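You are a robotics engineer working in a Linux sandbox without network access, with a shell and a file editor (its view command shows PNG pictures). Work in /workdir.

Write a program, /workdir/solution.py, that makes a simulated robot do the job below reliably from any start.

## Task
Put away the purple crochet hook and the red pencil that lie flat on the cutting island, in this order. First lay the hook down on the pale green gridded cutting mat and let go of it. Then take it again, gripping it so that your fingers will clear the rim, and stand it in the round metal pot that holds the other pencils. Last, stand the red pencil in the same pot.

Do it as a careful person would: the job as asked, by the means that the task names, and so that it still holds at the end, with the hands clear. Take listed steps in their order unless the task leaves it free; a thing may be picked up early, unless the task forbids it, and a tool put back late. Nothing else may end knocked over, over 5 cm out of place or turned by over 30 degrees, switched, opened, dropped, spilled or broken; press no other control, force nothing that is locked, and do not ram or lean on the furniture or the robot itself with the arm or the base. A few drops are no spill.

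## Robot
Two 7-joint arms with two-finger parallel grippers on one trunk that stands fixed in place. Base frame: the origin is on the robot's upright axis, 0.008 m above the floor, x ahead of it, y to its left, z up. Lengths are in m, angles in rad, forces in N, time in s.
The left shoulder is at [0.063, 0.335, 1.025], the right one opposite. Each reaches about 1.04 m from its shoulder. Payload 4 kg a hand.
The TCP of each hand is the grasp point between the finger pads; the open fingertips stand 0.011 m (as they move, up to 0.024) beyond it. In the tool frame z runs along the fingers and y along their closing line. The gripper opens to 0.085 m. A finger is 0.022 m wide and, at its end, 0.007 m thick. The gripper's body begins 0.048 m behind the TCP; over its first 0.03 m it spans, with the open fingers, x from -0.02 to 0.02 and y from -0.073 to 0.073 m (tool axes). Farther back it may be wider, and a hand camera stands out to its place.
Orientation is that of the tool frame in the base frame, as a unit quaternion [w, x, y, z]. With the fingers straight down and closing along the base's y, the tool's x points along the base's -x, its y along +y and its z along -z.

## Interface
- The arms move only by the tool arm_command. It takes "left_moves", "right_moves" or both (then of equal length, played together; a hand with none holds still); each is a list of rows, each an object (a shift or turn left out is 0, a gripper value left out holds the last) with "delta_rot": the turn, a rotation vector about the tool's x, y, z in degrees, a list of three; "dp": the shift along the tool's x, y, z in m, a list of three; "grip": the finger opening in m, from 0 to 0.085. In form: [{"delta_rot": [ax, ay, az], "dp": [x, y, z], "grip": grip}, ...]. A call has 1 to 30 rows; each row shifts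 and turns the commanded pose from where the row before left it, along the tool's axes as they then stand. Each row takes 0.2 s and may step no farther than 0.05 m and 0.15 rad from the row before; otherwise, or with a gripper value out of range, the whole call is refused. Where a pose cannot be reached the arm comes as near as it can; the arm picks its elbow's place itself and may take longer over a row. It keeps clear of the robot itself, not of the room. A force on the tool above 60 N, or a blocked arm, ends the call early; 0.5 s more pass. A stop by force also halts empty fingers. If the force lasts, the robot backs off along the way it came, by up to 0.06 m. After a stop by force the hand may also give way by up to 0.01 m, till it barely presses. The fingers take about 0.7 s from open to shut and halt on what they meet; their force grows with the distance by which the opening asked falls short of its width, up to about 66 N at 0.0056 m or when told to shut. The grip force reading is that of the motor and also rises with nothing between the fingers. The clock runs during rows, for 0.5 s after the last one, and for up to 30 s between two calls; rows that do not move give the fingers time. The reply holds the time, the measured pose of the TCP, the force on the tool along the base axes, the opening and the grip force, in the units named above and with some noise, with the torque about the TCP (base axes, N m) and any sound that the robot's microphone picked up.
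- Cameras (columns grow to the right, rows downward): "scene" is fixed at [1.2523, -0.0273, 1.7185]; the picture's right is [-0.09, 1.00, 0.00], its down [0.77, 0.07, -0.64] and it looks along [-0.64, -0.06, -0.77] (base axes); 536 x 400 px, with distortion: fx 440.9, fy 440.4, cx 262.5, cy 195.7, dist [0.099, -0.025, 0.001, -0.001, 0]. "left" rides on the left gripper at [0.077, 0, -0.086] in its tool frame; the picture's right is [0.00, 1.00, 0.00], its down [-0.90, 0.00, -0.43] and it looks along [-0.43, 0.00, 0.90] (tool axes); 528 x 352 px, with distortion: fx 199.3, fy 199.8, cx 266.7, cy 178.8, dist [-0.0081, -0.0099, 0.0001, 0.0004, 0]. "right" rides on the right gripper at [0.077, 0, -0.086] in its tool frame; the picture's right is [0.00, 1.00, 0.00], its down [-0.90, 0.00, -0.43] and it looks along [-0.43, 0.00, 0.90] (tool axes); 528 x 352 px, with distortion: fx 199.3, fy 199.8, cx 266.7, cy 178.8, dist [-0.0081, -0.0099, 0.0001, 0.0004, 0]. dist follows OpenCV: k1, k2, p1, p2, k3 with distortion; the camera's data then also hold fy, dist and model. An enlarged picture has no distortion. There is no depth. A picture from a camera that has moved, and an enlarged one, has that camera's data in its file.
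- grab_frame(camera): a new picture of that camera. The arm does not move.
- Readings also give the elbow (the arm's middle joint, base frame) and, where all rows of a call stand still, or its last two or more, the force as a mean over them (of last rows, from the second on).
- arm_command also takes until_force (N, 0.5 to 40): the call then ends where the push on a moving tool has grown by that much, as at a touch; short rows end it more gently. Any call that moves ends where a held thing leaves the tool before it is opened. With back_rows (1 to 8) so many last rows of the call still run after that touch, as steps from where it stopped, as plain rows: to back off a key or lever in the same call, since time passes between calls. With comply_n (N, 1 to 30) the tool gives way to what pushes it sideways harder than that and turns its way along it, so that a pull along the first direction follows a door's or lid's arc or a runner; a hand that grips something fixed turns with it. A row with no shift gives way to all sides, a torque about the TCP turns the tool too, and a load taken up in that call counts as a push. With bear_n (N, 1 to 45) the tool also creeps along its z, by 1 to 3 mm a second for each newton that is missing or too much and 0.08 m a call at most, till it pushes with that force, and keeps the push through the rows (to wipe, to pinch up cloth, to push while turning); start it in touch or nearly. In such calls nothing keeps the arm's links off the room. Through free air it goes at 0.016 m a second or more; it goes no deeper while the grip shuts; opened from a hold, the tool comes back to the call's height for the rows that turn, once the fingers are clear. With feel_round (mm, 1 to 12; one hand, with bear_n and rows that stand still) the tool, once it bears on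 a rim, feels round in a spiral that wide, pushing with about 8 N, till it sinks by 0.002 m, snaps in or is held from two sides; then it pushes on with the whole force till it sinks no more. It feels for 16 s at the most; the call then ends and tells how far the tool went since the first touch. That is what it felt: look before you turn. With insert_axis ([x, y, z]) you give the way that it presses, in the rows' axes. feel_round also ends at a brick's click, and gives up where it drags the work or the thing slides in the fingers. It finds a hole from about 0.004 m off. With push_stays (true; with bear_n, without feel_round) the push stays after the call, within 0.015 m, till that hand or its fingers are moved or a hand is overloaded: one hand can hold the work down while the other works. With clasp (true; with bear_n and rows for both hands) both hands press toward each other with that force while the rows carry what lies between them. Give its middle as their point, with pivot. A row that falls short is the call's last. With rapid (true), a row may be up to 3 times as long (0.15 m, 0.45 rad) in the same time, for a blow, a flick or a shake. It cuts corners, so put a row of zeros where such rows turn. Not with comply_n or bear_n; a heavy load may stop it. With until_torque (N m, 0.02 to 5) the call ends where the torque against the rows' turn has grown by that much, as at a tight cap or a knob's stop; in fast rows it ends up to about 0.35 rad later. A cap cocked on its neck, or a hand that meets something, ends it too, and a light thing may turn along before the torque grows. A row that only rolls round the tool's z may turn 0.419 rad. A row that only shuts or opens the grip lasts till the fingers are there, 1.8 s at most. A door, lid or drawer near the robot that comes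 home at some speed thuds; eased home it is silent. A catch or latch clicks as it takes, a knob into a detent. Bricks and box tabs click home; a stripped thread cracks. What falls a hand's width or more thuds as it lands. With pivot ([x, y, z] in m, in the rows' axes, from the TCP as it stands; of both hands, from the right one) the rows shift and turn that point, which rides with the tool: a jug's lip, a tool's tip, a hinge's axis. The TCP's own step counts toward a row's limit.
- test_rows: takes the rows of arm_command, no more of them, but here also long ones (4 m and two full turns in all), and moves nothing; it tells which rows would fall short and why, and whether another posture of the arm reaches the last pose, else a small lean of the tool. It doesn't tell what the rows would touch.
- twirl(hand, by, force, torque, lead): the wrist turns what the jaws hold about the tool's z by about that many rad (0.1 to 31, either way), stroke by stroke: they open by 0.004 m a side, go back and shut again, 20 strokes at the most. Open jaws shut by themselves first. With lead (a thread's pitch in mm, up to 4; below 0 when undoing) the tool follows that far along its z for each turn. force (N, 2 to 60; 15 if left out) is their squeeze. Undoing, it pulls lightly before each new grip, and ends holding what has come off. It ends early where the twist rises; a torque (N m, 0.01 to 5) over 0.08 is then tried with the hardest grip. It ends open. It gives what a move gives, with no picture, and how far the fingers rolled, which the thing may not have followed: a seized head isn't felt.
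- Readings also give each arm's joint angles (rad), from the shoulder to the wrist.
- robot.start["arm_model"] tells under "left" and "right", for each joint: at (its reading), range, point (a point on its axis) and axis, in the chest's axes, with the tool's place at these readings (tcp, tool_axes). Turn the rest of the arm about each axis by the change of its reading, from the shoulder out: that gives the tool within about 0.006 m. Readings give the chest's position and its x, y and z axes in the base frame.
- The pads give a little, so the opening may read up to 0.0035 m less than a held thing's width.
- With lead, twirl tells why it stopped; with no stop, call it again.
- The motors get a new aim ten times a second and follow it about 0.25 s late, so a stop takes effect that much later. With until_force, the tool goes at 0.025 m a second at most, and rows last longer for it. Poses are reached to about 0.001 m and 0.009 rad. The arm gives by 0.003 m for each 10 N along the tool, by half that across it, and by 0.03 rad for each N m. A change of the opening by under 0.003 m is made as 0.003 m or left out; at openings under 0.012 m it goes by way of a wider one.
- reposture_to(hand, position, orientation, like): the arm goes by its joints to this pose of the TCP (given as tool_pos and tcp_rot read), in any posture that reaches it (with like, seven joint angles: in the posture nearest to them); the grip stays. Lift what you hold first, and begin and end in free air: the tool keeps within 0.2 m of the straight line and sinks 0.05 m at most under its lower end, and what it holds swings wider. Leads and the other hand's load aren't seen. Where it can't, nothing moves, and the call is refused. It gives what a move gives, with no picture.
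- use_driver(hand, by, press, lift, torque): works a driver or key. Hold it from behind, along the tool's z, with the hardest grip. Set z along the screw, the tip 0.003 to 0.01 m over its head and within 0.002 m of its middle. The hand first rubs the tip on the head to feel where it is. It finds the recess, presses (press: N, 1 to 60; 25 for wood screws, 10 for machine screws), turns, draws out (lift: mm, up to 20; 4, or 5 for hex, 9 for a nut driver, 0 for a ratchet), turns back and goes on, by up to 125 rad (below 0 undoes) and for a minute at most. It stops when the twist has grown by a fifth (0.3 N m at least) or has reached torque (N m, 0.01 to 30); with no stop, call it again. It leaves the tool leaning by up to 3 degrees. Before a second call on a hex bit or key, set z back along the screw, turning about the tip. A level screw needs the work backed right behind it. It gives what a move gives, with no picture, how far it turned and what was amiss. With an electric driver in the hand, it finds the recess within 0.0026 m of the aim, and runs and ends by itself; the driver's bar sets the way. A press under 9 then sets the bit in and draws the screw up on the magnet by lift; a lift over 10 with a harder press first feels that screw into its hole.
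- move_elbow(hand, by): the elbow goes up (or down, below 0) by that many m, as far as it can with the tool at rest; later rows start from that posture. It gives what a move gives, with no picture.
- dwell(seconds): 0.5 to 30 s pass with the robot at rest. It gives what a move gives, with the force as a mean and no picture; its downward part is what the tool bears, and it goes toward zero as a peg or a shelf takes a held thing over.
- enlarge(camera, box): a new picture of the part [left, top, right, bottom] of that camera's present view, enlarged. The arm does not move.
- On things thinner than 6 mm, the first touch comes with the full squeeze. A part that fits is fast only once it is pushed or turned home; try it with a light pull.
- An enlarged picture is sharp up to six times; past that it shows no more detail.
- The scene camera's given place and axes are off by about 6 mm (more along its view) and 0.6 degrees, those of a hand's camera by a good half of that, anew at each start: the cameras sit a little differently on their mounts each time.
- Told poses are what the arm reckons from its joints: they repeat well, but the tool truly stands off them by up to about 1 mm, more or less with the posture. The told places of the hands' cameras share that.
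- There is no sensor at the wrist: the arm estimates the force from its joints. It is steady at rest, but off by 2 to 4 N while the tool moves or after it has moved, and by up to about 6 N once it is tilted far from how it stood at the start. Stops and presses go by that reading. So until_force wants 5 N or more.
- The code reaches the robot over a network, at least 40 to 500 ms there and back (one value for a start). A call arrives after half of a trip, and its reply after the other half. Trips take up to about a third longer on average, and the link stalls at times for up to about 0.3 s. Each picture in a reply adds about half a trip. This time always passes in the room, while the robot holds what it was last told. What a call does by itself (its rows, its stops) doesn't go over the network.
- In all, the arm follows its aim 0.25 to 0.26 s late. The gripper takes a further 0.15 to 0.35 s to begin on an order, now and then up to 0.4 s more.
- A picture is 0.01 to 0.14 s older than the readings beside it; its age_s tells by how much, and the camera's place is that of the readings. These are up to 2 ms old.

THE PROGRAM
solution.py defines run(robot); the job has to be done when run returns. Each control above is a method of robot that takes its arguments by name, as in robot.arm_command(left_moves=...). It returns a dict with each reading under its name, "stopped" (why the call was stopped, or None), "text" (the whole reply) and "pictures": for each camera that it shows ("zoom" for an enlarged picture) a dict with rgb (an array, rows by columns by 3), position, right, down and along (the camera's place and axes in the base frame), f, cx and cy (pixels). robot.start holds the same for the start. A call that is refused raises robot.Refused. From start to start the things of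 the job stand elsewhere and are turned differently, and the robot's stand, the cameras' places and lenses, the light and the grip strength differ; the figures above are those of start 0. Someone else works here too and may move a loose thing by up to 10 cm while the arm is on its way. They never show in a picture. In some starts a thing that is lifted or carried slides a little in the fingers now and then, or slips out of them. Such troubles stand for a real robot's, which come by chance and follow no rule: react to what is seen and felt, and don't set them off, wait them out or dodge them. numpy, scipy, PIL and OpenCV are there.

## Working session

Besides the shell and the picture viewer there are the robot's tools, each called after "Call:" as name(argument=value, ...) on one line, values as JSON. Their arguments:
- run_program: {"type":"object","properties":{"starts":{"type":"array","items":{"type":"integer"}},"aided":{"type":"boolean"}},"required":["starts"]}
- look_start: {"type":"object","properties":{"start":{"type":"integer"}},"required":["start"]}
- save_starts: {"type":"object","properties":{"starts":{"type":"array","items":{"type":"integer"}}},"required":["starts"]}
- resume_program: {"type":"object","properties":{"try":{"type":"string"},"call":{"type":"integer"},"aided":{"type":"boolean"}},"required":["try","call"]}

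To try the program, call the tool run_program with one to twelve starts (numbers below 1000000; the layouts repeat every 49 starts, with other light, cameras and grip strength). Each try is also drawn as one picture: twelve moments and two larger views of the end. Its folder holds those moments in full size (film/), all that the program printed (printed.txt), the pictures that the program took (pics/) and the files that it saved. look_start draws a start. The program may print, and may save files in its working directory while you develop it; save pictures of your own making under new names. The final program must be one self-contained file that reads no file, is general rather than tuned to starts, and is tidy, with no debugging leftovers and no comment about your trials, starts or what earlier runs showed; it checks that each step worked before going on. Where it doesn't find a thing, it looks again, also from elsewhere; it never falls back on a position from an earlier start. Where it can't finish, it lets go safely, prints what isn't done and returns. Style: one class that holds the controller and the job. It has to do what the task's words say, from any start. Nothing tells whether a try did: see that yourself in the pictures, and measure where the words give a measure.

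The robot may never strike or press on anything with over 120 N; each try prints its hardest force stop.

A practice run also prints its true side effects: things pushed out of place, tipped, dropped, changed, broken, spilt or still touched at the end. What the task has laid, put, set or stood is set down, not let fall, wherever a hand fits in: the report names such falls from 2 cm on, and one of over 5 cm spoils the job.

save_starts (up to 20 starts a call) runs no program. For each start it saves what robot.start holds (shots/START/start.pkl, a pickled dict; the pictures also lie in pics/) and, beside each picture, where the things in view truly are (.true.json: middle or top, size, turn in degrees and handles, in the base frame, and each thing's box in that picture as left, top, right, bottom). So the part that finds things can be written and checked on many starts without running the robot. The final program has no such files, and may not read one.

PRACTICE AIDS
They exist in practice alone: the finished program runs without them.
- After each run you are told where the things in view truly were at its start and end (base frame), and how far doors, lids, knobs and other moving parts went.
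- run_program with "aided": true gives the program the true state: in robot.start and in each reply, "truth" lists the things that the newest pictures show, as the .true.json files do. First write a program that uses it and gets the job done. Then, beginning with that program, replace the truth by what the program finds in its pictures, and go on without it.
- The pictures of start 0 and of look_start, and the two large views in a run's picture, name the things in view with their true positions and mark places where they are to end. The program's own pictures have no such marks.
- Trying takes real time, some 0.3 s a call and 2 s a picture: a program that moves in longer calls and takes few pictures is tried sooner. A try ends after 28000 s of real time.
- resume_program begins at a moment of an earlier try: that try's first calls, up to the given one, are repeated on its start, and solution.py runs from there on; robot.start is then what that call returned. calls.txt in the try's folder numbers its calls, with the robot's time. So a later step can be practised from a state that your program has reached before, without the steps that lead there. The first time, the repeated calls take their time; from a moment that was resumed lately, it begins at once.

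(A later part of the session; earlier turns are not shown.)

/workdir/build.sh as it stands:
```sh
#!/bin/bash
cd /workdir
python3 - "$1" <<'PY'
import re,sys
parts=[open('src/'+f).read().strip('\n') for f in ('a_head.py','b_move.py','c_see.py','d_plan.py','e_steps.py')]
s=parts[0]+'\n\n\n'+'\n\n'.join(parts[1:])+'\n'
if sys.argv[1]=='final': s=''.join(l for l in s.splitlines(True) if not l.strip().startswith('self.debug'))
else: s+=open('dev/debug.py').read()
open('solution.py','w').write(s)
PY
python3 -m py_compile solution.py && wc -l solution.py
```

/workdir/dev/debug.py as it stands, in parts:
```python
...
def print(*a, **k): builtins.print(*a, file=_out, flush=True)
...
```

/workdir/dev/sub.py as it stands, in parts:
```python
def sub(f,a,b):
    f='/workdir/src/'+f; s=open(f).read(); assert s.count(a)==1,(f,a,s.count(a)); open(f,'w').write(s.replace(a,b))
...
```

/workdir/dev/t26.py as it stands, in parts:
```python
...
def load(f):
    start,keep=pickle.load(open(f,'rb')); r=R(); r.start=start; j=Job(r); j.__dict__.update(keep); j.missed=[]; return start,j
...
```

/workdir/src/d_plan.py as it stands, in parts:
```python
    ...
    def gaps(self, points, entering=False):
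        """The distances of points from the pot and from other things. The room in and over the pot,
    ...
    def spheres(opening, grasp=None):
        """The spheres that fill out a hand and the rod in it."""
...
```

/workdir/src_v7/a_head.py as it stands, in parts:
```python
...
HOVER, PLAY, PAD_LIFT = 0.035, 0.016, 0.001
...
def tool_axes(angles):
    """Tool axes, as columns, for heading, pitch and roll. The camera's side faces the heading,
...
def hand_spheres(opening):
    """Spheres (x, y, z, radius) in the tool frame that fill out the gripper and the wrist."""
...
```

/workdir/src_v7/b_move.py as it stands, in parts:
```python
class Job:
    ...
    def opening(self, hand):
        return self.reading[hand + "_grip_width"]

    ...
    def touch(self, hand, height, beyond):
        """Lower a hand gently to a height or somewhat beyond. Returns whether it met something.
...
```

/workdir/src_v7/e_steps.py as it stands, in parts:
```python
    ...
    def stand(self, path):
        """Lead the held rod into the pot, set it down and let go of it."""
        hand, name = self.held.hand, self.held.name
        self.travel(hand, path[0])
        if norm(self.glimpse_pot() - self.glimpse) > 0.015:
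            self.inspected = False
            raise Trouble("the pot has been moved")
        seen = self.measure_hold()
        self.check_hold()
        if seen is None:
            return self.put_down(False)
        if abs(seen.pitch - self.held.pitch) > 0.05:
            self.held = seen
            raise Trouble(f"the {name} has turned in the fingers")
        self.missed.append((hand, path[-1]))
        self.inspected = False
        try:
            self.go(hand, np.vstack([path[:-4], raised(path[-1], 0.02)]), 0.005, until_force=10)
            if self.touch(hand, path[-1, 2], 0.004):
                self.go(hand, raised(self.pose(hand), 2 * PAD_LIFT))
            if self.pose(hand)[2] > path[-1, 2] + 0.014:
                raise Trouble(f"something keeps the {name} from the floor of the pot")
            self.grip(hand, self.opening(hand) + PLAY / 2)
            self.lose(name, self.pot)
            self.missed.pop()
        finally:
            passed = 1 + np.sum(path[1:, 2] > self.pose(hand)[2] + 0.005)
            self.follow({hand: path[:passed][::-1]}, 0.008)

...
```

```bash
cd /workdir; python3 - <<'EOF'
import sys; sys.path.insert(0,'dev')
from sub import *
sub('e_steps.py','''        self.missed.append((hand, path[-1]))
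        self.inspected = False
''','''        spheres = hand_spheres(self.opening(hand) + PLAY / 2)
        lowest = path[-1, :3] + spheres[:, :3] @ tool_axes(path[-1, 3:]).T
        leeway = np.min(self.gaps(lowest, entering=True) - spheres[:, 3])
        self.missed.append((hand, path[-1]))
        self.inspected = False
''')
sub('e_steps.py','if self.touch(hand, path[-1, 2], 0.004):','if self.touch(hand, path[-1, 2], np.clip(leeway, -0.003, 0.004)):')
sub('e_steps.py','"""Lead the held rod into the pot, set it down and let go of it."""','"""Lead the held rod into the pot, set it down with the fingers clear of the rim, and let go of it."""')
EOF
./build.sh
```

```text
1402 solution.py
```

Call:
run_program(starts=[109,115,119,121,122,123,124,125,126,127,158,169], aided=true)

```text
start 109: the program ran to its end; ended at 291 s after 163 calls; force stops 0; side effects: none; picture: runs/033_start109/film.png
truly, at the start (base frame, m): crochet hook middle [0.72, -0.149, 0.932], turned 4.0 degrees; cutting mat top [0.927, 0.028, 0.929], turned -88.0 degrees; pencil middle [0.544, -0.12, 0.93], turned -91.0 degrees; pencil middle [0.47, -0.027, 1.01], turned -93.0 degrees; pencil middle [0.449, -0.051, 1.014], turned -93.0 degrees; pencil middle [0.507, -0.028, 1.022], turned -93.0 degrees; pencil middle [0.525, -0.055, 1.018], turned -93.0 degrees; pencil middle [0.475, -0.097, 1.016], turned -93.0 degrees; pencil pot middle [0.486, -0.062, 0.986], turned -93.0 degrees; pencil middle [0.496, -0.097, 1.013], turned -94.0 degrees; pattern portfolio middle [0.588, 0.245, 0.97], turned -90.0 degrees; pattern portfolio middle [0.587, 0.236, 0.962], turned -78.0 degrees; pattern portfolio middle [0.584, 0.237, 0.951], turned -89.0 degrees; pattern portfolio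 middle [0.589, 0.227, 0.932], turned -86.0 degrees; pattern portfolio middle [0.596, 0.242, 0.941], turned -78.0 degrees; thread catcher middle [0.361, -0.177, 0.797], turned -93.0 degrees
truly, at the end (base frame, m): crochet hook middle [0.462, -0.078, 1.001], turned -58.0 degrees; cutting mat top [0.928, 0.028, 0.929], turned -88.0 degrees; pencil pot top [0.486, -0.062, 0.93], turned -93.0 degrees; pencil middle [0.516, -0.077, 1.009], turned -158.0 degrees; pattern portfolio middle [0.588, 0.245, 0.97], turned -90.0 degrees; pencil middle [0.475, -0.097, 1.016], turned -93.0 degrees; pattern portfolio middle [0.587, 0.236, 0.962], turned -78.0 degrees; pattern portfolio middle [0.584, 0.237, 0.951], turned -89.0 degrees; pencil middle [0.496, -0.097, 1.013], turned -94.0 degrees; thread catcher middle [0.361, -0.177, 0.797], turned -93.0 degrees
truly, parts that move: near island drawer slides from 0 (shut) to 312 (open) mm: 0 at the start, 0 to 0 on the way, 0 at the end

start 115: the program ran to its end; ended at 306 s after 156 calls; force stops 0; side effects: none; picture: runs/033_start115/film.png
truly, at the start (base frame, m): crochet hook middle [0.646, -0.146, 0.929], turned 82.0 degrees; cutting mat top [0.899, 0.011, 0.926], turned -95.0 degrees; pencil middle [0.51, -0.084, 0.928], turned -93.0 degrees; pencil middle [0.44, 0.012, 1.008], turned -95.0 degrees; pencil middle [0.476, 0.01, 1.019], turned -95.0 degrees; pencil middle [0.442, -0.057, 1.014], turned -95.0 degrees; pencil middle [0.463, -0.058, 1.01], turned -96.0 degrees; pencil middle [0.418, -0.011, 1.011], turned -95.0 degrees; pencil middle [0.494, -0.017, 1.015], turned -95.0 degrees; pattern portfolio middle [0.566, 0.28, 0.968], turned -92.0 degrees; pattern portfolio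 middle [0.565, 0.271, 0.96], turned -80.0 degrees; pattern portfolio middle [0.563, 0.272, 0.949], turned -91.0 degrees; pencil pot middle [0.455, -0.023, 0.984], turned -95.0 degrees; pattern portfolio middle [0.567, 0.262, 0.93], turned -88.0 degrees; pattern portfolio middle [0.575, 0.277, 0.939], turned -80.0 degrees; pin box middle [0.561, -0.192, 0.936], turned -95.0 degrees
truly, at the end (base frame, m): crochet hook middle [0.43, -0.04, 0.999], turned -50.0 degrees; cutting mat top [0.899, 0.011, 0.926], turned -95.0 degrees; pencil pot top [0.455, -0.023, 0.928], turned -95.0 degrees; pencil middle [0.478, 0.0, 1.006], turned 128.0 degrees; pattern portfolio middle [0.566, 0.28, 0.968], turned -92.0 degrees; pattern portfolio middle [0.565, 0.271, 0.96], turned -80.0 degrees; pattern portfolio middle [0.563, 0.272, 0.949], turned -91.0 degrees; pattern portfolio middle [0.575, 0.277, 0.939], turned -80.0 degrees; pattern portfolio middle [0.567, 0.262, 0.93], turned -88.0 degrees
truly, parts that move: near island drawer slides from 0 (shut) to 312 (open) mm: 0 at the start, 0 to 0 on the way, 0 at the end

start 119: the program ran to its end; ended at 366 s after 194 calls; force stops 0; side effects: none; picture: runs/033_start119/film.png
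truly, at the start (base frame, m): crochet hook middle [0.646, -0.008, 0.937], turned -143.0 degrees; cutting mat top [0.879, 0.084, 0.934], turned -85.0 degrees; pencil middle [0.513, -0.077, 0.936], turned -83.0 degrees; pencil middle [0.441, -0.063, 1.022], turned -85.0 degrees; pencil middle [0.463, -0.06, 1.018], turned -85.0 degrees; pencil middle [0.409, -0.022, 1.019], turned -85.0 degrees; pencil middle [0.485, -0.015, 1.023], turned -85.0 degrees; pencil pot middle [0.448, -0.027, 0.992], turned -85.0 degrees; pencil middle [0.427, 0.004, 1.016], turned -85.0 degrees; pencil middle [0.463, 0.009, 1.027], turned -84.0 degrees; pattern portfolio middle [0.504, 0.29, 0.976], turned -82.0 degrees; pattern portfolio middle [0.505, 0.282, 0.968], turned -70.0 degrees; pattern portfolio middle [0.502, 0.283, 0.957], turned -81.0 degrees; pin box middle [0.583, -0.175, 0.944], turned -85.0 degrees; thread catcher middle [0.34, -0.159, 0.803], turned -85.0 degrees; pattern portfolio middle [0.513, 0.289, 0.947], turned -70.0 degrees
truly, at the end (base frame, m): crochet hook middle [0.426, -0.047, 1.008], turned -132.0 degrees; cutting mat top [0.878, 0.088, 0.934], turned -85.0 degrees; pencil pot top [0.448, -0.027, 0.936], turned -85.0 degrees; pencil middle [0.476, -0.038, 1.014], turned -158.0 degrees; pattern portfolio middle [0.504, 0.29, 0.976], turned -82.0 degrees; pattern portfolio middle [0.505, 0.281, 0.968], turned -70.0 degrees; pattern portfolio middle [0.502, 0.282, 0.957], turned -81.0 degrees; pattern portfolio middle [0.513, 0.288, 0.947], turned -70.0 degrees; pattern portfolio middle [0.508, 0.273, 0.938], turned -78.0 degrees; pencil middle [0.441, -0.063, 1.022], turned -85.0 degrees
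truly, parts that move: near island drawer slides from 0 (shut) to 312 (open) mm: 0 at the start, 0 to 0 on the way, 0 at the end

start 121: the program ran to its end; ended at 311 s after 156 calls; force stops 0; side effects: none; picture: runs/033_start121/film.png
truly, at the start (base frame, m): crochet hook middle [0.643, 0.034, 0.94], turned 86.0 degrees; cutting mat top [0.771, -0.226, 0.937], turned -177.0 degrees; pencil pot top [0.679, 0.21, 0.939], turned -177.0 degrees; pencil middle [0.626, 0.147, 0.938], turned -176.0 degrees; thread tangle middle [0.529, -0.098, 0.942], turned -115.0 degrees; marking chalk middle [0.629, -0.175, 0.942], turned -157.0 degrees; thread tangle middle [0.547, -0.358, 0.942], turned -113.0 degrees; thimble middle [0.619, -0.294, 0.948], turned -177.0 degrees; pin box middle [0.525, 0.082, 0.965], turned 3.0 degrees; pencil middle [0.643, 0.218, 1.025], turned -177.0 degrees; pencil middle [0.645, 0.196, 1.021], turned -178.0 degrees; pencil middle [0.69, 0.172, 1.026], turned -177.0 degrees; thread catcher middle [0.552, 0.323, 0.806], turned -177.0 degrees; cutting mat middle [0.771, -0.226, 0.936], turned -177.0 degrees; pencil middle [0.686, 0.248, 1.022], turned -177.0 degrees; pencil pot middle [0.679, 0.21, 0.995], turned -177.0 degrees
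truly, at the end (base frame, m): crochet hook middle [0.662, 0.235, 1.01], turned -149.0 degrees; cutting mat top [0.771, -0.226, 0.937], turned -177.0 degrees; pencil pot top [0.679, 0.21, 0.939], turned -177.0 degrees; pencil middle [0.666, 0.181, 1.017], turned 122.0 degrees; thread tangle middle [0.547, -0.358, 0.942], turned -113.0 degrees
truly, parts that move: near island drawer slides from 0 (shut) to 312 (open) mm: 0 at the start, 0 to 0 on the way, 0 at the end

start 122: the program ran to its end; ended at 398 s after 196 calls; force stops 0; side effects: none; picture: runs/033_start122/film.png
truly, at the start (base frame, m): crochet hook middle [0.701, -0.095, 0.932], turned 79.0 degrees; cutting mat top [0.768, -0.285, 0.93], turned 178.0 degrees; pencil pot top [0.713, 0.158, 0.931], turned 178.0 degrees; pencil middle [0.655, 0.099, 0.931], turned 179.0 degrees; pin box middle [0.549, 0.043, 0.939], turned 178.0 degrees; pencil middle [0.678, 0.169, 1.017], turned 178.0 degrees; pencil middle [0.678, 0.147, 1.014], turned 177.0 degrees; thread tangle middle [0.538, -0.137, 0.934], turned -120.0 degrees; thread catcher middle [0.596, 0.281, 0.798], turned 178.0 degrees; pencil middle [0.72, 0.119, 1.019], turned 178.0 degrees; pencil middle [0.723, 0.195, 1.015], turned 178.0 degrees; pencil pot middle [0.713, 0.158, 0.987], turned 178.0 degrees; thread tangle middle [0.534, -0.397, 0.934], turned -118.0 degrees; marking chalk middle [0.631, -0.222, 0.934], turned -162.0 degrees; thimble middle [0.611, -0.339, 0.941], turned 178.0 degrees; pencil middle [0.747, 0.138, 1.022], turned 178.0 degrees
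truly, at the end (base frame, m): crochet hook middle [0.713, 0.15, 0.992], turned -75.0 degrees; cutting mat top [0.768, -0.285, 0.93], turned 178.0 degrees; pencil middle [0.699, 0.188, 1.009], turned 43.0 degrees; thread tangle middle [0.534, -0.397, 0.934], turned -118.0 degrees; thimble middle [0.611, -0.339, 0.941], turned 178.0 degrees
truly, parts that move: near island drawer slides from 0 (shut) to 312 (open) mm: 0 at the start, 0 to 0 on the way, 0 at the end

start 123: the program ran to its end; ended at 294 s after 141 calls; force stops 0; side effects: none; picture: runs/033_start123/film.png
truly, at the start (base frame, m): crochet hook middle [0.609, 0.065, 0.93], turned -59.0 degrees; cutting mat top [0.882, 0.107, 0.927], turned -89.0 degrees; pencil middle [0.504, -0.026, 0.928], turned -88.0 degrees; pencil middle [0.461, 0.065, 1.02], turned -89.0 degrees; pencil middle [0.425, 0.062, 1.008], turned -89.0 degrees; pencil middle [0.405, 0.037, 1.012], turned -89.0 degrees; pencil middle [0.481, 0.039, 1.016], turned -89.0 degrees; pencil middle [0.433, -0.006, 1.014], turned -89.0 degrees; pencil middle [0.455, -0.005, 1.011], turned -90.0 degrees; pencil pot middle [0.443, 0.03, 0.984], turned -89.0 degrees; pattern portfolio middle [0.524, 0.342, 0.968], turned -86.0 degrees; pattern portfolio middle [0.524, 0.333, 0.96], turned -74.0 degrees; pattern portfolio middle [0.521, 0.334, 0.949], turned -85.0 degrees; pattern portfolio middle [0.526, 0.324, 0.93], turned -82.0 degrees; pattern portfolio middle [0.532, 0.34, 0.939], turned -74.0 degrees; thread catcher middle [0.325, -0.094, 0.795], turned -89.0 degrees
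truly, at the end (base frame, m): crochet hook middle [0.418, 0.011, 1.0], turned -50.0 degrees; cutting mat top [0.882, 0.107, 0.927], turned -89.0 degrees; pencil pot top [0.443, 0.03, 0.928], turned -89.0 degrees; pencil middle [0.471, 0.014, 1.006], turned -149.0 degrees; pattern portfolio middle [0.524, 0.342, 0.968], turned -86.0 degrees; pattern portfolio middle [0.524, 0.333, 0.96], turned -74.0 degrees; pattern portfolio middle [0.521, 0.334, 0.949], turned -85.0 degrees; pattern portfolio middle [0.532, 0.34, 0.939], turned -74.0 degrees; pattern portfolio middle [0.526, 0.324, 0.93], turned -82.0 degrees
truly, parts that move: near island drawer slides from 0 (shut) to 312 (open) mm: 0 at the start, 0 to 0 on the way, 0 at the end

start 124: the program ran to its end; ended at 577 s after 333 calls; force stops 0; side effects: none; picture: runs/033_start124/film.png
truly, at the start (base frame, m): crochet hook middle [0.708, -0.01, 0.929], turned 122.0 degrees; cutting mat top [0.804, -0.241, 0.926], turned -177.0 degrees; pencil middle [0.661, 0.132, 0.927], turned -176.0 degrees; thread tangle middle [0.563, -0.112, 0.931], turned -115.0 degrees; pin box middle [0.56, 0.068, 0.953], turned 3.0 degrees; pencil middle [0.679, 0.203, 1.014], turned -178.0 degrees; pencil middle [0.681, 0.182, 1.01], turned -178.0 degrees; marking chalk middle [0.662, -0.19, 0.93], turned -157.0 degrees; thread catcher middle [0.588, 0.309, 0.794], turned -177.0 degrees; thimble middle [0.652, -0.308, 0.937], turned -177.0 degrees; thread tangle middle [0.58, -0.372, 0.931], turned -113.0 degrees; pencil middle [0.721, 0.233, 1.011], turned -177.0 degrees; pencil middle [0.725, 0.157, 1.015], turned -177.0 degrees; pencil pot middle [0.715, 0.195, 0.983], turned -177.0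 degrees; pencil middle [0.75, 0.178, 1.019], turned -177.0 degrees; pencil middle [0.747, 0.214, 1.007], turned -178.0 degrees
truly, at the end (base frame, m): crochet hook middle [0.696, 0.219, 0.999], turned 39.0 degrees; cutting mat top [0.804, -0.241, 0.926], turned -177.0 degrees; pencil pot top [0.715, 0.195, 0.927], turned -177.0 degrees; pencil middle [0.699, 0.168, 1.005], turned -25.0 degrees; thread tangle middle [0.58, -0.372, 0.931], turned -113.0 degrees
truly, parts that move: near island drawer slides from 0 (shut) to 312 (open) mm: 0 at the start, 0 to 0 on the way, 0 at the end

start 125: the program ran to its end; ended at 279 s after 153 calls; force stops 0; side effects: none; picture: runs/033_start125/film.png
truly, at the start (base frame, m): crochet hook middle [0.542, -0.029, 0.93], turned 84.0 degrees; cutting mat top [0.866, 0.154, 0.927], turned -86.0 degrees; pencil middle [0.495, 0.003, 0.928], turned -85.0 degrees; pencil middle [0.424, 0.018, 1.014], turned -86.0 degrees; pencil middle [0.446, 0.021, 1.011], turned -87.0 degrees; pencil middle [0.469, 0.066, 1.016], turned -86.0 degrees; pencil middle [0.393, 0.061, 1.012], turned -86.0 degrees; pin box middle [0.562, -0.097, 0.937], turned 94.0 degrees; pencil pot middle [0.432, 0.055, 0.984], turned -86.0 degrees; pencil middle [0.448, 0.09, 1.02], turned -86.0 degrees; pencil middle [0.412, 0.086, 1.008], turned -86.0 degrees; thread catcher middle [0.32, -0.075, 0.795], turned -86.0 degrees; pattern portfolio middle [0.497, 0.37, 0.968], turned -84.0 degrees; pattern portfolio middle [0.497, 0.361, 0.96], turned -72.0 degrees; thread tangle middle [0.742, -0.09, 0.932], turned -24.0 degrees; pattern portfolio middle [0.495, 0.362, 0.949], turned -82.0 degrees
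truly, at the end (base frame, m): crochet hook middle [0.434, 0.054, 0.99], turned 58.0 degrees; cutting mat top [0.866, 0.154, 0.927], turned -86.0 degrees; pencil pot top [0.432, 0.055, 0.928], turned -86.0 degrees; pencil middle [0.412, 0.027, 1.006], turned 71.0 degrees; pattern portfolio middle [0.497, 0.37, 0.968], turned -84.0 degrees; pattern portfolio middle [0.497, 0.361, 0.96], turned -72.0 degrees; pattern portfolio middle [0.495, 0.362, 0.949], turned -82.0 degrees; pattern portfolio middle [0.506, 0.369, 0.939], turned -71.0 degrees; pattern portfolio middle [0.5, 0.352, 0.93], turned -79.0 degrees; pencil middle [0.448, 0.09, 1.02], turned -86.0 degrees; pencil middle [0.412, 0.086, 1.008], turned -86.0 degrees; pencil middle [0.393, 0.061, 1.012], turned -87.0 degrees
truly, parts that move: near island drawer slides from 0 (shut) to 312 (open) mm: 0 at the start, 0 to 0 on the way, 0 at the end

start 126: the program ran to its end; ended at 282 s after 150 calls; force stops 0; side effects: none; picture: runs/033_start126/film.png
truly, at the start (base frame, m): crochet hook middle [0.699, -0.002, 0.937], turned 126.0 degrees; cutting mat top [0.797, -0.225, 0.934], turned -177.0 degrees; pencil middle [0.648, 0.146, 0.936], turned -175.0 degrees; pencil middle [0.664, 0.217, 1.022], turned -177.0 degrees; pin box middle [0.548, 0.08, 0.944], turned -177.0 degrees; pencil middle [0.667, 0.196, 1.018], turned -177.0 degrees; thread tangle middle [0.554, -0.1, 0.939], turned -114.0 degrees; thread catcher middle [0.572, 0.322, 0.803], turned -177.0 degrees; pencil middle [0.707, 0.248, 1.019], turned -177.0 degrees; pencil middle [0.712, 0.172, 1.023], turned -177.0 degrees; pencil pot middle [0.701, 0.21, 0.992], turned -177.0 degrees; pencil middle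 [0.733, 0.229, 1.015], turned -177.0 degrees; pencil middle [0.736, 0.193, 1.027], turned -176.0 degrees; thread tangle middle [0.575, -0.359, 0.939], turned -112.0 degrees; marking chalk middle [0.655, -0.176, 0.939], turned -157.0 degrees; thimble middle [0.646, -0.295, 0.945], turned -177.0 degrees
truly, at the end (base frame, m): crochet hook middle [0.682, 0.235, 1.007], turned -139.0 degrees; cutting mat top [0.797, -0.225, 0.934], turned -177.0 degrees; pencil pot top [0.701, 0.21, 0.936], turned -177.0 degrees; pencil middle [0.686, 0.182, 1.014], turned 131.0 degrees; thread tangle middle [0.575, -0.359, 0.939], turned -112.0 degrees
truly, parts that move: near island drawer slides from 0 (shut) to 312 (open) mm: 0 at the start, 0 to 0 on the way, 0 at the end

start 127: the program ran to its end; ended at 295 s after 156 calls; force stops 0; side effects: none; picture: runs/033_start127/film.png
truly, at the start (base frame, m): crochet hook middle [0.661, 0.018, 0.93], turned 84.0 degrees; cutting mat top [0.76, -0.201, 0.927], turned -179.0 degrees; pencil pot top [0.681, 0.238, 0.928], turned -179.0 degrees; pencil middle [0.626, 0.176, 0.928], turned -177.0 degrees; thread tangle middle [0.522, -0.066, 0.932], turned -116.0 degrees; thread tangle middle [0.533, -0.326, 0.932], turned -114.0 degrees; thimble middle [0.606, -0.264, 0.938], turned -179.0 degrees; marking chalk middle [0.62, -0.146, 0.931], turned -159.0 degrees; pin box middle [0.523, 0.114, 0.937], turned 1.0 degrees; cutting mat middle [0.76, -0.201, 0.926], turned -179.0 degrees; pencil middle [0.645, 0.247, 1.014], turned -179.0 degrees; pencil middle [0.646, 0.225, 1.011], turned -180.0 degrees; near island drawer middle [0.635, -0.092, 0.768], slid to 0.0 (shut 0.0, open 0.312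); fabric square middle [0.805, -0.2, 0.928], its own corners [[0.899, -0.094, 0.928], [0.7, -0.106, 0.928], [0.711, -0.305, 0.928], [0.911, -0.294, 0.928]], 100% lying open; pencil middle [0.69, 0.2, 1.016], turned -179.0 degrees; thread catcher middle [0.557, 0.355, 0.795], turned -179.0 degrees
truly, at the end (base frame, m): crochet hook middle [0.663, 0.214, 1.0], turned -38.0 degrees; cutting mat top [0.76, -0.201, 0.927], turned -179.0 degrees; pencil pot top [0.681, 0.238, 0.928], turned -179.0 degrees; pencil middle [0.666, 0.267, 1.007], turned 59.0 degrees; thread tangle middle [0.533, -0.326, 0.932], turned -114.0 degrees; pencil middle [0.645, 0.247, 1.014], turned -179.0 degrees
truly, parts that move: near island drawer slides from 0 (shut) to 312 (open) mm: 0 at the start, 0 to 0 on the way, 0 at the end

start 158: the program ran to its end; ended at 312 s after 190 calls; force stops 0; side effects: pencil pot was pushed out of place; picture: runs/033_start158/film.png
truly, at the start (base frame, m): crochet hook middle [0.72, -0.149, 0.932], turned 4.0 degrees; cutting mat top [0.927, 0.029, 0.929], turned -88.0 degrees; pencil middle [0.544, -0.12, 0.93], turned -92.0 degrees; pencil middle [0.47, -0.027, 1.01], turned -93.0 degrees; pencil middle [0.507, -0.028, 1.022], turned -93.0 degrees; pencil middle [0.449, -0.051, 1.014], turned -93.0 degrees; pencil middle [0.525, -0.055, 1.018], turned -93.0 degrees; pencil pot middle [0.486, -0.061, 0.986], turned -93.0 degrees; pencil middle [0.475, -0.096, 1.016], turned -93.0 degrees; pencil middle [0.496, -0.097, 1.013], turned -94.0 degrees; pattern portfolio middle [0.587, 0.236, 0.962], turned -78.0 degrees; pattern portfolio middle [0.587, 0.245, 0.97], turned -90.0 degrees; pattern portfolio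 middle [0.584, 0.237, 0.951], turned -89.0 degrees; pattern portfolio middle [0.589, 0.227, 0.932], turned -86.0 degrees; pattern portfolio middle [0.596, 0.242, 0.941], turned -78.0 degrees; thread catcher middle [0.361, -0.177, 0.797], turned -93.0 degrees
truly, at the end (base frame, m): crochet hook middle [0.531, -0.023, 0.992], turned 126.0 degrees; cutting mat top [0.927, 0.029, 0.929], turned -88.0 degrees; pencil pot top [0.531, -0.018, 0.93], turned -98.0 degrees; pencil middle [0.517, -0.016, 1.014], turned 61.0 degrees; pattern portfolio middle [0.587, 0.245, 0.97], turned -90.0 degrees; pattern portfolio middle [0.587, 0.236, 0.962], turned -78.0 degrees; pattern portfolio middle [0.584, 0.237, 0.951], turned -89.0 degrees; thread catcher middle [0.361, -0.177, 0.797], turned -93.0 degrees
truly, parts that move: near island drawer slides from 0 (shut) to 312 (open) mm: 0 at the start, 0 to 0 on the way, 0 at the end

start 169: the program ran to its end; ended at 370 s after 187 calls; force stops 0; side effects: none; picture: runs/033_start169/film.png
truly, at the start (base frame, m): crochet hook middle [0.865, -0.082, 0.93], turned -116.0 degrees; cutting mat top [0.896, 0.218, 0.927], turned 132.0 degrees; pencil middle [0.787, -0.217, 0.928], turned -46.0 degrees; pattern portfolio middle [0.562, 0.074, 0.968], turned -46.0 degrees; pencil middle [0.669, -0.202, 1.008], turned -48.0 degrees; pattern portfolio middle [0.567, 0.067, 0.96], turned -34.0 degrees; pencil middle [0.671, -0.234, 1.012], turned -48.0 degrees; pattern portfolio middle [0.565, 0.066, 0.949], turned -44.0 degrees; pencil middle [0.696, -0.177, 1.02], turned -48.0 degrees; pattern portfolio middle [0.57, 0.078, 0.939], turned -33.0 degrees; pattern portfolio middle [0.575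, 0.062, 0.93], turned -41.0 degrees; pencil pot middle [0.705, -0.215, 0.984], turned -48.0 degrees; pencil middle [0.721, -0.248, 1.015], turned -48.0 degrees; pencil middle [0.728, -0.183, 1.016], turned -48.0 degrees; pencil middle [0.737, -0.233, 1.011], turned -49.0 degrees; thread catcher middle [0.697, -0.385, 0.795], turned -48.0 degrees
truly, at the end (base frame, m): crochet hook middle [0.687, -0.225, 1.0], turned -36.0 degrees; cutting mat top [0.896, 0.219, 0.927], turned 132.0 degrees; pencil pot top [0.701, -0.197, 0.928], turned -45.0 degrees; pencil middle [0.787, -0.217, 0.928], turned -46.0 degrees
truly, parts that move: near island drawer slides from 0 (shut) to 312 (open) mm: 0 at the start, 0 to 0 on the way, 0 at the end
```

```bash
cd /workdir; grep -v "MOVED red" runs/033_start158/dbg.txt | grep -v -E "feel_top|find_shafts|find_pencils" | cut -c1-170 | tail -n +5; python3 dev/potmove.py runs/033_start158 runs/033_start169
```

```text
[33 57] find_pot [ 0.486  -0.062   0.9271] [0.47 0.22] [ 0.  -1.   1.1]
[33 57] choose_grasp hook left reach 0.050 turn 180 pitch 60 roll 0 [ 0.1 35.5]
[41 74] confirm hook [ 0.7247 -0.2228  0.9326  1.6352  0.    ] [0.99 0.38] err al -0.9 ac 0.0 z 0.6 an -0.3
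[43 78] touch True [ 0.72  -0.157  0.948 -1.506  1.053  0.002] F[-0.4, 0.5, 0.9] over -1.7
[48 86] check_hold hook w0.0120 centre err al 1.1 ac 0.2 y 0.5
[50 91] touch True [ 0.992  0.204  0.952 -0.059  1.05  -0.002] F[0.8, 0.5, 0.7] over -0.1
[54 95] confirm hook [1.0579 0.1993 0.9349 3.0758 0.    ] [0.99 0.34] err al -2.0 ac -0.2 z -0.1 an -0.8
[54 95] choose_grasp hook left reach 0.135 turn 180 pitch 60 roll 0 [ 0.  22.6]
[58 101] confirm hook [1.0579 0.2002 0.9349 3.0771 0.    ] [0.99 0.41] err al -2.0 ac -1.0 z -0.1 an -0.7
[60 106] touch True [ 0.908  0.211  0.951 -0.062  1.054 -0.001] F[-0.7, 0.7, 1.8] over -1.3
[64 111] plan_entry hook cost 23.4
[68 119] find_pot [ 0.478  -0.065   0.9263] [0.51 0.23] [-8.  -4.   0.3]
[69 119] measure_hold hook True [-0.23  0.5 ] true swing 0.8
[69 119] check_hold hook w0.0060 centre err al 1.5 ac -0.8 y 1.1
[73 134] touch True [ 0.475 -0.071  1.081  0.693 -0.367 -0.002] F[-0.4, 0.8, 2.5] dz -0.4
[78 142] find_pot [ 0.478  -0.065   0.9263] [0.52 0.2 ] [-9.  -4.   0.3]
[91 158] find_pot [ 0.486  -0.062   0.9263] [0.48 0.24] [-1.  -1.   0.3]
[91 158] find_standing hook 1.00
   FINAL hook [ 1. -7.  6.] span 0.123 53
[91 158] choose_grasp pencil right reach 0.040 turn 180 pitch -12 roll 0 [ 0.  45.2]
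[95 168] confirm pencil [ 0.6256 -0.1219  0.9303  3.1203  0.    ] [0.99 0.07] err al -1.6 ac 0.1 z 0.3 an 0.8
[97 172] touch True [ 0.583 -0.121  0.951 -0.024 -0.208  0.001] F[0.6, -0.5, 0.3] over -1.9
[100 176] plan_entry pencil cost inf
[103 182] check_hold pencil w0.0088 centre err al 3.2 ac 0.7 y 0.5
[105 186] touch True [ 0.67  -0.129  0.952 -1.705 -0.208  0.007] F[1.3, 0.0, 0.0] over -0.9
[109 190] confirm pencil [ 0.6656 -0.1718  0.9303  1.4579  0.    ] [0.99 1.1 ] err al -3.5 ac 1.0 z 0.3 an 0.5
[109 190] choose_grasp pencil left reach 0.040 turn 180 pitch 60 roll 0 [ 0.2 38.5]
[117 207] confirm pencil [ 0.6651 -0.1717  0.9303  1.4447  0.    ] [0.66 0.1 ] err al -3.5 ac 0.5 z 0.3 an -0.2
[119 212] touch True [ 0.673 -0.117  0.948 -1.7    1.056 -0.005] F[-1.6, 1.0, -1.0] over -0.9
[123 216] plan_entry pencil cost inf
[126 221] check_hold pencil w0.0088 centre err al 3.2 ac 0.1 y 1.3
[128 226] touch True [ 1.001  0.196  0.952 -0.01   1.054 -0.006] F[0.0, 1.5, 2.9] over 0.2
[132 230] confirm pencil [1.055  0.1949 0.9333 3.1299 0.    ] [0.66 0.11] err al -2.0 ac -0.8 z 0.3 an -0.7
[132 230] choose_grasp pencil left reach 0.141 turn 180 pitch 60 roll 0 [ 0.  25.5]
[135 235] confirm pencil [1.0575 0.1936 0.9333 3.1299 0.    ] [0.98 0.2 ] err al -4.5 ac 0.5 z 0.3 an -0.7
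[137 240] touch True [ 0.901  0.196  0.951 -0.01   1.049  0.001] F[0.4, 0.1, 3.2] over -1.0
[140 244] plan_entry pencil cost 26.7
[145 254] find_pot [ 0.478  -0.065   0.9264] [0.51 0.23] [-9.  -4.   0.4]
[146 254] measure_hold pencil True [-0.   0.5] true swing -0.4
[146 254] check_hold pencil w0.0088 centre err al 5.4 ac 0.4 y 0.1
[148 263] MOVED pencil pot [0.487, -0.061, 0.986] -93.0 -> [0.531, -0.018, 0.986] -98.0 0 /stand
[149 268] !! /stand: stopped in row 9 (left hand): the held thing left the tool; the commanded pose is now the measured one (np.float64(-3.180554681463517e-14), np.float6
stopped in row 9 (left hand): the held thing left the tool; the commanded pose is now the measured one
[151 269] find_pot [ 0.522  -0.023   0.9264] [0.6  0.19] [-9.  -5.   0.4]
[165 289] find_pot [ 0.53   -0.019   0.9264] [0.53 0.22] [-1.  -1.   0.4]
[176 298] find_pot [ 0.53   -0.018   0.9264] [0.53 0.16] [-1.   0.   0.4]
[187 307] find_pot [ 0.53   -0.019   0.9264] [0.5 0.2] [-1.  -1.   0.4]
[187 307] find_standing hook 0.99
[187 307] find_standing pencil 0.75
   FINAL hook [ 0. -5.  6.] span 0.123 53
   FINAL pencil [-21.  17.  15.] span 0.143 31
END 312.1 190 standing {'hook', 'pencil'} cpu 46.987527597
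runs/033_start158 76 /stand pen [-1.  2.  0.] | 148 /stand pot [45. 43.  0.] -5 0 | 148 /stand pen [-10.  19. -12.] | 148 /stand pen [34. 60. -8.] | 148 /stand pen [-16.  24.  -3.] | 148 /stand pen [31. -8.  5.] | 148 /stand pen [59.  5. -8.]
runs/033_start169 170 /pick/travel pot [-4. 15.  0.] 2 0 | 170 /pick/travel pen [ 2. 18. -1.] | 170 /pick/travel pen [-10.  16.   0.] | 170 /pick/travel pen [  5. -23.  -4.] | 170 /pick/travel pen [-2. 13.  0.] | 170 /pick/travel pen [-5. 16.  0.] | 171 /pick/confirm pen [-10.  -6.  -1.]
```

```bash
cd /workdir; grep -v "MOVED red" runs/033_start169/dbg.txt | grep -v -E "feel_top|find_shafts|find_pencils" | cut -c1-170 | tail -n +5 | uniq | head -60
```

```text
[33 57] find_pot [ 0.704  -0.215   0.9261] [0.56 0.33] [-1.   0.   2.1]
[33 57] choose_grasp hook left reach 0.014 turn 0 pitch 30 roll 0 [ 2.1 57.7]
[40 74] confirm hook [ 0.8019 -0.051   0.9316 -0.4419  0.    ] [0.99 0.45] err al 2.7 ac 1.1 z 1.6 an 0.7
[42 78] touch True [ 0.812 -0.056  0.952 -0.445  0.529  0.001] F[-2.5, 0.6, 2.9] over -1.8
[48 89] check_hold hook w0.0120 centre err al -1.9 ac 0.1 y 0.5
[51 94] touch True [ 0.78   0.334  0.956 -1.736  0.521 -0.349] F[-2.0, 0.6, 1.4] over 1.7
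[55 98] confirm hook [ 0.7893  0.3448  0.9338 -1.7161  0.    ] [0.67 0.56] err al 1.3 ac 1.0 z 0.8 an 0.7
[55 98] choose_grasp hook left reach 0.014 turn 180 pitch 40 roll 4 [ 9.3 34.9]
[59 109] confirm hook [ 0.7899  0.3477  0.9338 -1.7205  0.    ] [0.97 0.01] err al -1.7 ac 0.7 z 0.8 an 0.4
[61 114] touch True [0.785 0.326 0.955 1.417 0.691 0.068] F[-1.6, -1.2, 2.4] over 0.2
[64 118] plan_entry hook cost inf
[66 120] check_hold hook w0.0120 centre err al 1.8 ac -1.8 y -0.0
[69 126] touch True [0.902 0.352 0.956 0.772 0.698 0.173] F[-2.1, 1.3, 0.9] over 1.4
[73 130] confirm hook [ 0.9204  0.365   0.9337 -2.3459  0.    ] [0.98 0.05] err al -1.5 ac 0.4 z 0.7 an 0.6
[73 130] choose_grasp hook right reach 0.135 turn 180 pitch 60 roll 0 [ 0.1 22.6]
[81 149] confirm hook [ 0.9188  0.3645  0.9337 -2.3547  0.    ] [0.99 0.42] err al 0.0 ac -1.1 z 0.7 an 0.1
[83 154] touch True [ 0.812  0.258  0.949  0.787  1.056 -0.002] F[1.4, -1.5, 1.2] over -1.9
[86 159] !! /pick: stopped in row 4 (right hand): the held thing left the tool; the commanded pose is now the measured one (np.float64(0.9944444444444445), np.float32(0.4
stopped in row 4 (right hand): the held thing left the tool; the commanded pose is now the measured one
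[100 178] find_rod hook [ 0.9193  0.3639  0.9335 -2.3469  0.    ] [4.   4.   0.99 0.31] err al -2.9 ac 1.7 z 0.5 an 0.5
[100 178] choose_grasp hook right reach 0.135 turn 180 pitch 60 roll 0 [ 0.1 22.7]
[108 196] confirm hook [ 0.9162  0.3628  0.9335 -2.3538  0.    ] [0.99 0.47] err al 0.2 ac -0.2 z 0.5 an 0.1
[110 201] touch True [ 0.81   0.257  0.948  0.786  1.053 -0.001] F[2.8, -1.2, 2.8] over -2.0
[113 205] !! /pick: stopped in row 4 (right hand): the held thing left the tool; the commanded pose is now the measured one (np.float64(0.9944444444444445), np.float32(0.
stopped in row 4 (right hand): the held thing left the tool; the commanded pose is now the measured one
[127 223] find_rod hook [ 0.9183  0.3624  0.9332 -2.351   0.    ] [4.   4.   0.99 0.31] err al -3.1 ac 1.0 z 0.2 an 0.3
[127 223] choose_grasp hook right reach 0.135 turn 180 pitch 60 roll 0 [ 0.  22.9]
[134 240] confirm hook [ 0.9151  0.3614  0.9332 -2.3581  0.    ] [0.99 0.5 ] err al -0.1 ac -1.0 z 0.2 an -0.1
[136 245] touch True [ 0.808  0.256  0.949  0.783  1.05  -0.002] F[1.8, -0.8, 2.2] over -1.4
[139 249] plan_entry hook cost 24.4
[144 262] find_pot [ 0.701  -0.225   0.9244] [0.49 0.18] [ -4.  -10.    0.4]
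[145 262] measure_hold hook True [1.15 0.5 ] true swing 1.1
[145 262] check_hold hook w0.0060 centre err al -0.3 ac -1.1 y 1.5
[148 276] touch False [ 0.692 -0.266  1.074 -1.917 -0.712  0.031] F[0.6, 0.4, 2.3] dz 1.4
[151 283] find_pot [ 0.701  -0.225   0.9244] [0.49 0.19] [ -4.  -10.    0.4]
[156 297] untangle reposture [-0.075, -0.188, 0.246, 1.351, -0.237, 1.117, 0.346]
[167 307] find_pot [ 0.704  -0.215   0.9244] [0.57 0.33] [-1.   0.   0.4]
[167 307] find_standing hook 1.00
   FINAL hook [ -9. -26.  15.] span 0.142 109
[167 307] choose_grasp pencil right reach 0.141 turn 180 pitch 60 roll -8 [308.6  44.8]
[170 318] MOVED crochet hook [0.696, -0.241, 0.999] -18.0 -> [0.692, -0.227, 1.0] -19.0 108 /pick/travel
[170 318] MOVED pencil pot [0.705, -0.215, 0.984] -48.0 -> [0.701, -0.2, 0.984] -46.0 0 /pick/travel
[170 318] MOVED white [0.669, -0.202, 1.008] -48.0 -> [0.664, -0.194, 1.008] -50.0 9 /pick/travel
[171 318] confirm pencil [ 0.85   -0.1591  0.9284 -2.3956  0.    ] [1.   0.09] err al -5.5 ac 0.4 z 0.4 an -1.3
[172 319] MOVED crochet hook [0.692, -0.227, 1.0] -19.0 -> [0.688, -0.226, 1.0] -32.0 108 /pick
[172 319] !! /pick: the right arm fell short of its goal (np.float64(0.996551724137931), np.float32(0.09112427))
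the right arm fell short of its goal
[173 321] MOVED white [0.665, -0.194, 1.008] -50.0 -> [0.666, -0.204, 1.007] -50.0 13 /recover
[174 321] MOVED white [0.666, -0.204, 1.007] -50.0 -> [0.667, -0.209, 1.007] -50.0 16 /locate/travel
[184 334] find_rod pencil [ 0.8476 -0.1603  0.9284 -2.3847  0.    ] [3.   3.   0.98 0.11] err al -3.0 ac 0.4 z 0.4 an -0.6
[184 334] !! /pick/choose_grasp: there is no safe way to take the pencil (np.float64(408.32325727633486), np.float64(44.82298381303952))
there is no safe way to take the pencil
[184 334] !! /pick/choose_grasp: there is no safe way to take the pencil (np.float64(408.32325727633486), np.float64(44.82298381303952))
there is no safe way to take the pencil
[184 334] !! /pick/choose_grasp: there is no safe way to take the pencil (np.float64(408.32325727633486), np.float64(44.82298381303952))
there is no safe way to take the pencil
[184 334] !! /pick/choose_grasp: there is no safe way to take the pencil (np.float64(408.32325727633486), np.float64(44.82298381303952))
there is no safe way to take the pencil
[184 334] !! /pick/choose_grasp: there is no safe way to take the pencil (np.float64(408.32325727633486), np.float64(44.82298381303952))
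there is no safe way to take the pencil
```

```bash
cd /workdir; sed -n 146,152p runs/033_start158/calls.txt | cut -c1-250; ls runs/033_start158/film; python3 - <<'EOF'
import pickle,numpy as np
np.set_printoptions(precision=3,suppress=True,linewidth=200)
start,log,keep=pickle.load(open('runs/033_start158/log.pkl','rb'))
for i in list(range(70,77))+list(range(145,151)):
    n,k,r,tag=log[i]
    print(i+1,n,k,tag,r.get('clock'),r.get('left_tool_pos'),r.get('left_contact_force'),r.get('left_grip_width'),r.get('stopped'))
    print('    ',[(t['name'][:8],t['centre'],t['tilt']) for t in r.get('truth',[]) if 'centre' in t and (t['name'] in('pencil pot','crochet hook') or i>100 and t['name']=='pencil' and abs(t['size'][2]-.16)<.001)])
EOF
```

```text
146 254.0 s enlarge
147 260.6 s arm_command
148 262.7 s arm_command
149 268.1 s arm_command
150 269.3 s arm_command
151 269.4 s enlarge
152 269.6 s test_rows
00_0s.png
01_44s.png
02_57s.png
03_78s.png
04_99s.png
05_118s.png
06_134s.png
07_164s.png
08_193s.png
09_233s.png
10_268s.png
11_312s.png
71 arm_command {'until_force': 10} /stand 128.8 [0.4773, -0.0702, 1.1002] [-2.5, -0.6, -1.4] 0.006 None
     [('crochet ', [0.473, -0.076, 1.022], 82), ('pencil p', [0.486, -0.061, 0.986], 0)]
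72 arm_command {'until_force': 10} /stand 129.6 [0.4748, -0.0712, 1.1021] [-2.1, -0.8, -0.6] 0.006 None
     [('crochet ', [0.47, -0.076, 1.024], 82), ('pencil p', [0.486, -0.061, 0.986], 0)]
73 arm_command {'until_force': 6} /stand/touch 133.6 [0.4749, -0.071, 1.0811] [-0.4, 0.8, 2.5] 0.006 None
     [('crochet ', [0.471, -0.076, 1.003], 82), ('pencil p', [0.486, -0.061, 0.986], 0)]
74 arm_command {} /stand 134.3 [0.4749, -0.0711, 1.0811] [-0.3, 0.4, 1.7] 0.006 None
     [('crochet ', [0.471, -0.076, 1.003], 82), ('pencil p', [0.486, -0.061, 0.986], 0)]
75 arm_command {} /stand 135.1 [0.4749, -0.0713, 1.0819] [-0.7, 0.2, -1.2] 0.006 None
     [('crochet ', [0.47, -0.076, 1.004], 82), ('pencil p', [0.486, -0.061, 0.986], 0)]
76 arm_command {} /stand 136.3 [0.4749, -0.0713, 1.0823] [-0.4, 0.1, -1.3] 0.014 None
     [('crochet ', [0.488, -0.068, 0.992], 53), ('pencil p', [0.487, -0.061, 0.986], 0)]
77 arm_command {} /stand 142.3 [0.4546, -0.0109, 1.2851] [-1.2, 1.4, -1.5] 0.014 None
     [('crochet ', [0.488, -0.068, 0.992], 53), ('pencil p', [0.487, -0.061, 0.986], 0)]
146 enlarge {'camera': 'left', 'box': [250, 69, 310, 169]} /stand/measure_hold None None None None None
     [('crochet ', [0.488, -0.068, 0.992], 53), ('pencil', [0.461, -0.039, 1.224], 23), ('pencil', [0.47, -0.027, 1.01], 8), ('pencil p', [0.487, -0.061, 0.986], 0)]
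147 arm_command {'until_force': 10} /stand 260.6 [0.4282, -0.0751, 1.1514] [-0.3, 2.1, 7.7] 0.0088 None
     [('crochet ', [0.488, -0.068, 0.991], 53), ('pencil', [0.459, -0.063, 1.085], 15), ('pencil', [0.47, -0.027, 1.01], 8), ('pencil p', [0.487, -0.061, 0.986], 0)]
148 arm_command {'until_force': 10} /stand 262.7 [0.4274, -0.087, 1.108] [-0.7, 0.0, 1.2] 0.0 stopped in row 9 (left hand): the held thing left the tool; the commanded pose is now the measured one
     [('crochet ', [0.531, -0.023, 0.992], 53), ('pencil', [0.511, -0.025, 1.023], 40), ('pencil', [0.51, -0.002, 1.001], 31), ('pencil p', [0.531, -0.018, 0.986], 0)]
149 arm_command {} /stand 268.1 [0.4295, -0.0345, 1.2892] [-0.1, 0.1, 0.8] 0.0 None
     [('crochet ', [0.531, -0.023, 0.992], 53), ('pencil', [0.517, -0.016, 1.014], 39), ('pencil', [0.51, -0.001, 1.001], 31), ('pencil p', [0.531, -0.018, 0.986], 0)]
150 arm_command {} /recover 269.3 [0.4296, -0.0348, 1.2894] [-0.7, 2.0, 0.1] 0.016 None
     [('crochet ', [0.531, -0.023, 0.992], 53), ('pencil', [0.517, -0.016, 1.014], 39), ('pencil', [0.51, -0.001, 1.001], 31), ('pencil p', [0.531, -0.018, 0.986], 0)]
151 enlarge {'camera': 'scene', 'box': [50, 173, 330, 400]} /inspect_pot/glimpse_pot None None None None None
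     [('crochet ', [0.531, -0.023, 0.992], 53), ('pencil', [0.517, -0.016, 1.014], 39), ('pencil', [0.51, -0.001, 1.001], 31), ('pencil p', [0.531, -0.018, 0.986], 0)]
```

```bash
cd /workdir; sed -n 1,117p src/b_move.py
```

```text
class Job:
    """The controller and the job."""

    def __init__(self, robot):
        self.robot, self.reading, self.random = robot, robot.start, np.random.default_rng(0)
        chest, model = np.array(robot.start["chest position"]), robot.start["arm_model"]
        self.shoulders = {hand: chest + np.array(model[hand]["point"][0]) * [1, 1, 0] for hand in HANDS}
        self.mount = {hand: np.zeros(3) for hand in HANDS}
        self.top = self.relief = self.field = self.mat = self.bare = self.free = self.astray = None
        self.pot = self.glimpse = self.stems = self.taken = self.held = self.spots = self.outlook = None
        self.lying, self.last_seen, self.standing, self.missed, self.felt = {}, {}, set(), [], []
        self.pencils, self.awaits_mat, self.laid, self.inspected = [], {"hook"}, set(), False

    # ------------------------------------------------------------------ moving

    def frame(self, hand, reading=None):
        """The place and the axes of a tool."""
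        reading = reading or self.reading
        turn = Rotation.from_quat(np.roll(reading[hand + "_tcp_rot"], -1))
        return np.array(reading[hand + "_tool_pos"]), turn.as_matrix()

    def pose(self, hand):
        return self.unwound(hand, tool_pose(*self.frame(hand)))

    def opening(self, hand):
        return self.reading[hand + "_grip_width"]

    def span(self, hand, poses):
        """From the shoulder to the wrist."""
        return poses[..., :3] - WRIST * tool_axes(poses[..., 3:])[..., 2] - self.shoulders[hand]

    def unwound(self, hand, poses):
        """The same poses, with headings within half a turn of the way the arm points."""
        outward, poses = bearing(self.span(hand, poses)), np.array(poses)
        poses[..., 3] = outward + wrap(poses[..., 3] - outward)
        return poses

    def within_reach(self, hand, poses):
        """The poses, drawn toward the shoulder where the arm is too short for them."""
        span, poses = self.span(hand, poses), np.array(poses)
        poses[..., :3] -= span * np.maximum(1 - LONGEST_SPAN / norm(span), 0)[..., None]
        return poses

    def rows(self, hand, poses, stride, swing):
        """The rows that lead a hand through poses, in steps of at most stride (m) and swing (rad)."""
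        corners = np.vstack([self.pose(hand), self.unwound(hand, poses)])
        moves = np.diff(corners, axis=0)
        sizes = np.maximum(norm(moves[:, :3]) / stride, np.abs(moves[:, 3:]).sum(1) / swing)
        marks = np.r_[0, np.cumsum(sizes + 1e-9)]
        at = np.linspace(0, marks[-1], int(marks[-1]) + 2)
        poses = np.stack([np.interp(at, marks, column) for column in corners.T], -1)
        axes = tool_axes(poses[:, 3:])
        back = axes[:-1].transpose(0, 2, 1)
        shifts = np.einsum("nij,nj->ni", back, np.diff(poses[:, :3], axis=0))
        turns = np.degrees(Rotation.from_matrix(back @ axes[1:]).as_rotvec())
        return [{"dp": shift.tolist(), "delta_rot": turn.tolist()} for shift, turn in zip(shifts, turns)]

    def follow(self, paths, stride=0.03, **options):
        """Lead hands through their poses together. Returns why they were stopped, or None."""
        rows = {hand: self.rows(hand, poses, stride, min(4 * stride, 0.13)) for hand, poses in paths.items()}
        count = max(map(len, rows.values()))
        for first in range(0, count, 30):
            moves = {hand + "_moves": (series + [{}] * count)[first:min(first + 30, count)]
                     for hand, series in rows.items()}
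            self.reading = self.robot.arm_command(**moves, **options)
            if self.reading["stopped"]:
                return self.reading["stopped"]
        return None

    def go(self, hand, poses, stride=0.02, **options):
        """Lead a hand through poses and make sure that it is at the last."""
        goal = np.atleast_2d(poses)[-1]
        for _ in range(2):
            stopped = self.follow({hand: poses}, stride, **options)
            if stopped:
                raise Trouble(stopped)
            miss = self.pose(hand) - self.unwound(hand, goal)
            miss = max(norm(miss[:3]), 0.1 * norm(miss[3:]))
            if not 0.0012 < miss < 0.01:
                break
            poses = goal
        if miss > 0.004:
            self.missed.append((hand, goal))
            raise Trouble(f"the {hand} arm fell short of its goal")

    def travel(self, hand, goal, opening=None):
        """Take a hand to a pose by a clear route, with the other hand out of the way."""
        for other in set(HANDS) - {hand}:
            self.park(other)
        if not self.held:
            self.untangle(hand)
        if opening:
            self.grip(hand, opening)
        self.go_round(hand, goal)

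    def untangle(self, hand):
        """Give an arm whose wrist or shoulder has flipped over its usual posture again, high up."""
        joints = self.reading[hand + "_joint angles"]
        if joints[5] < 0 or abs(joints[0]) > 2.2:
            with suppress(Trouble, self.robot.Refused):
                self.go_round(hand, np.array([0.5, 0.42 * HANDS[hand], EYE_HEIGHT + 0.03, 0, 0.9, 0]))
                self.reading = self.robot.reposture_to(hand=hand, position=self.reading[hand + "_tool_pos"],
                                                       orientation=self.reading[hand + "_tcp_rot"], like=USUAL_POSTURE)

    def park(self, hand):
        rest = camera_pose(np.array([0.38, 0.42 * HANDS[hand], EYE_HEIGHT + 0.02]), 0, 0.2)
        if norm(self.pose(hand) - rest) > 0.03:
            self.go_round(hand, rest)

    def go_round(self, hand, goal):
        for boldness in (1, 1.5, 2):
            route = self.plan_route(hand, goal, boldness)
            verdict = self.robot.test_rows(**{hand + "_moves": self.rows(hand, route, 0.06, 0.35)[:30]})["text"]
            if "every row is in reach" in verdict:
                return self.go(hand, route, 0.03)
```

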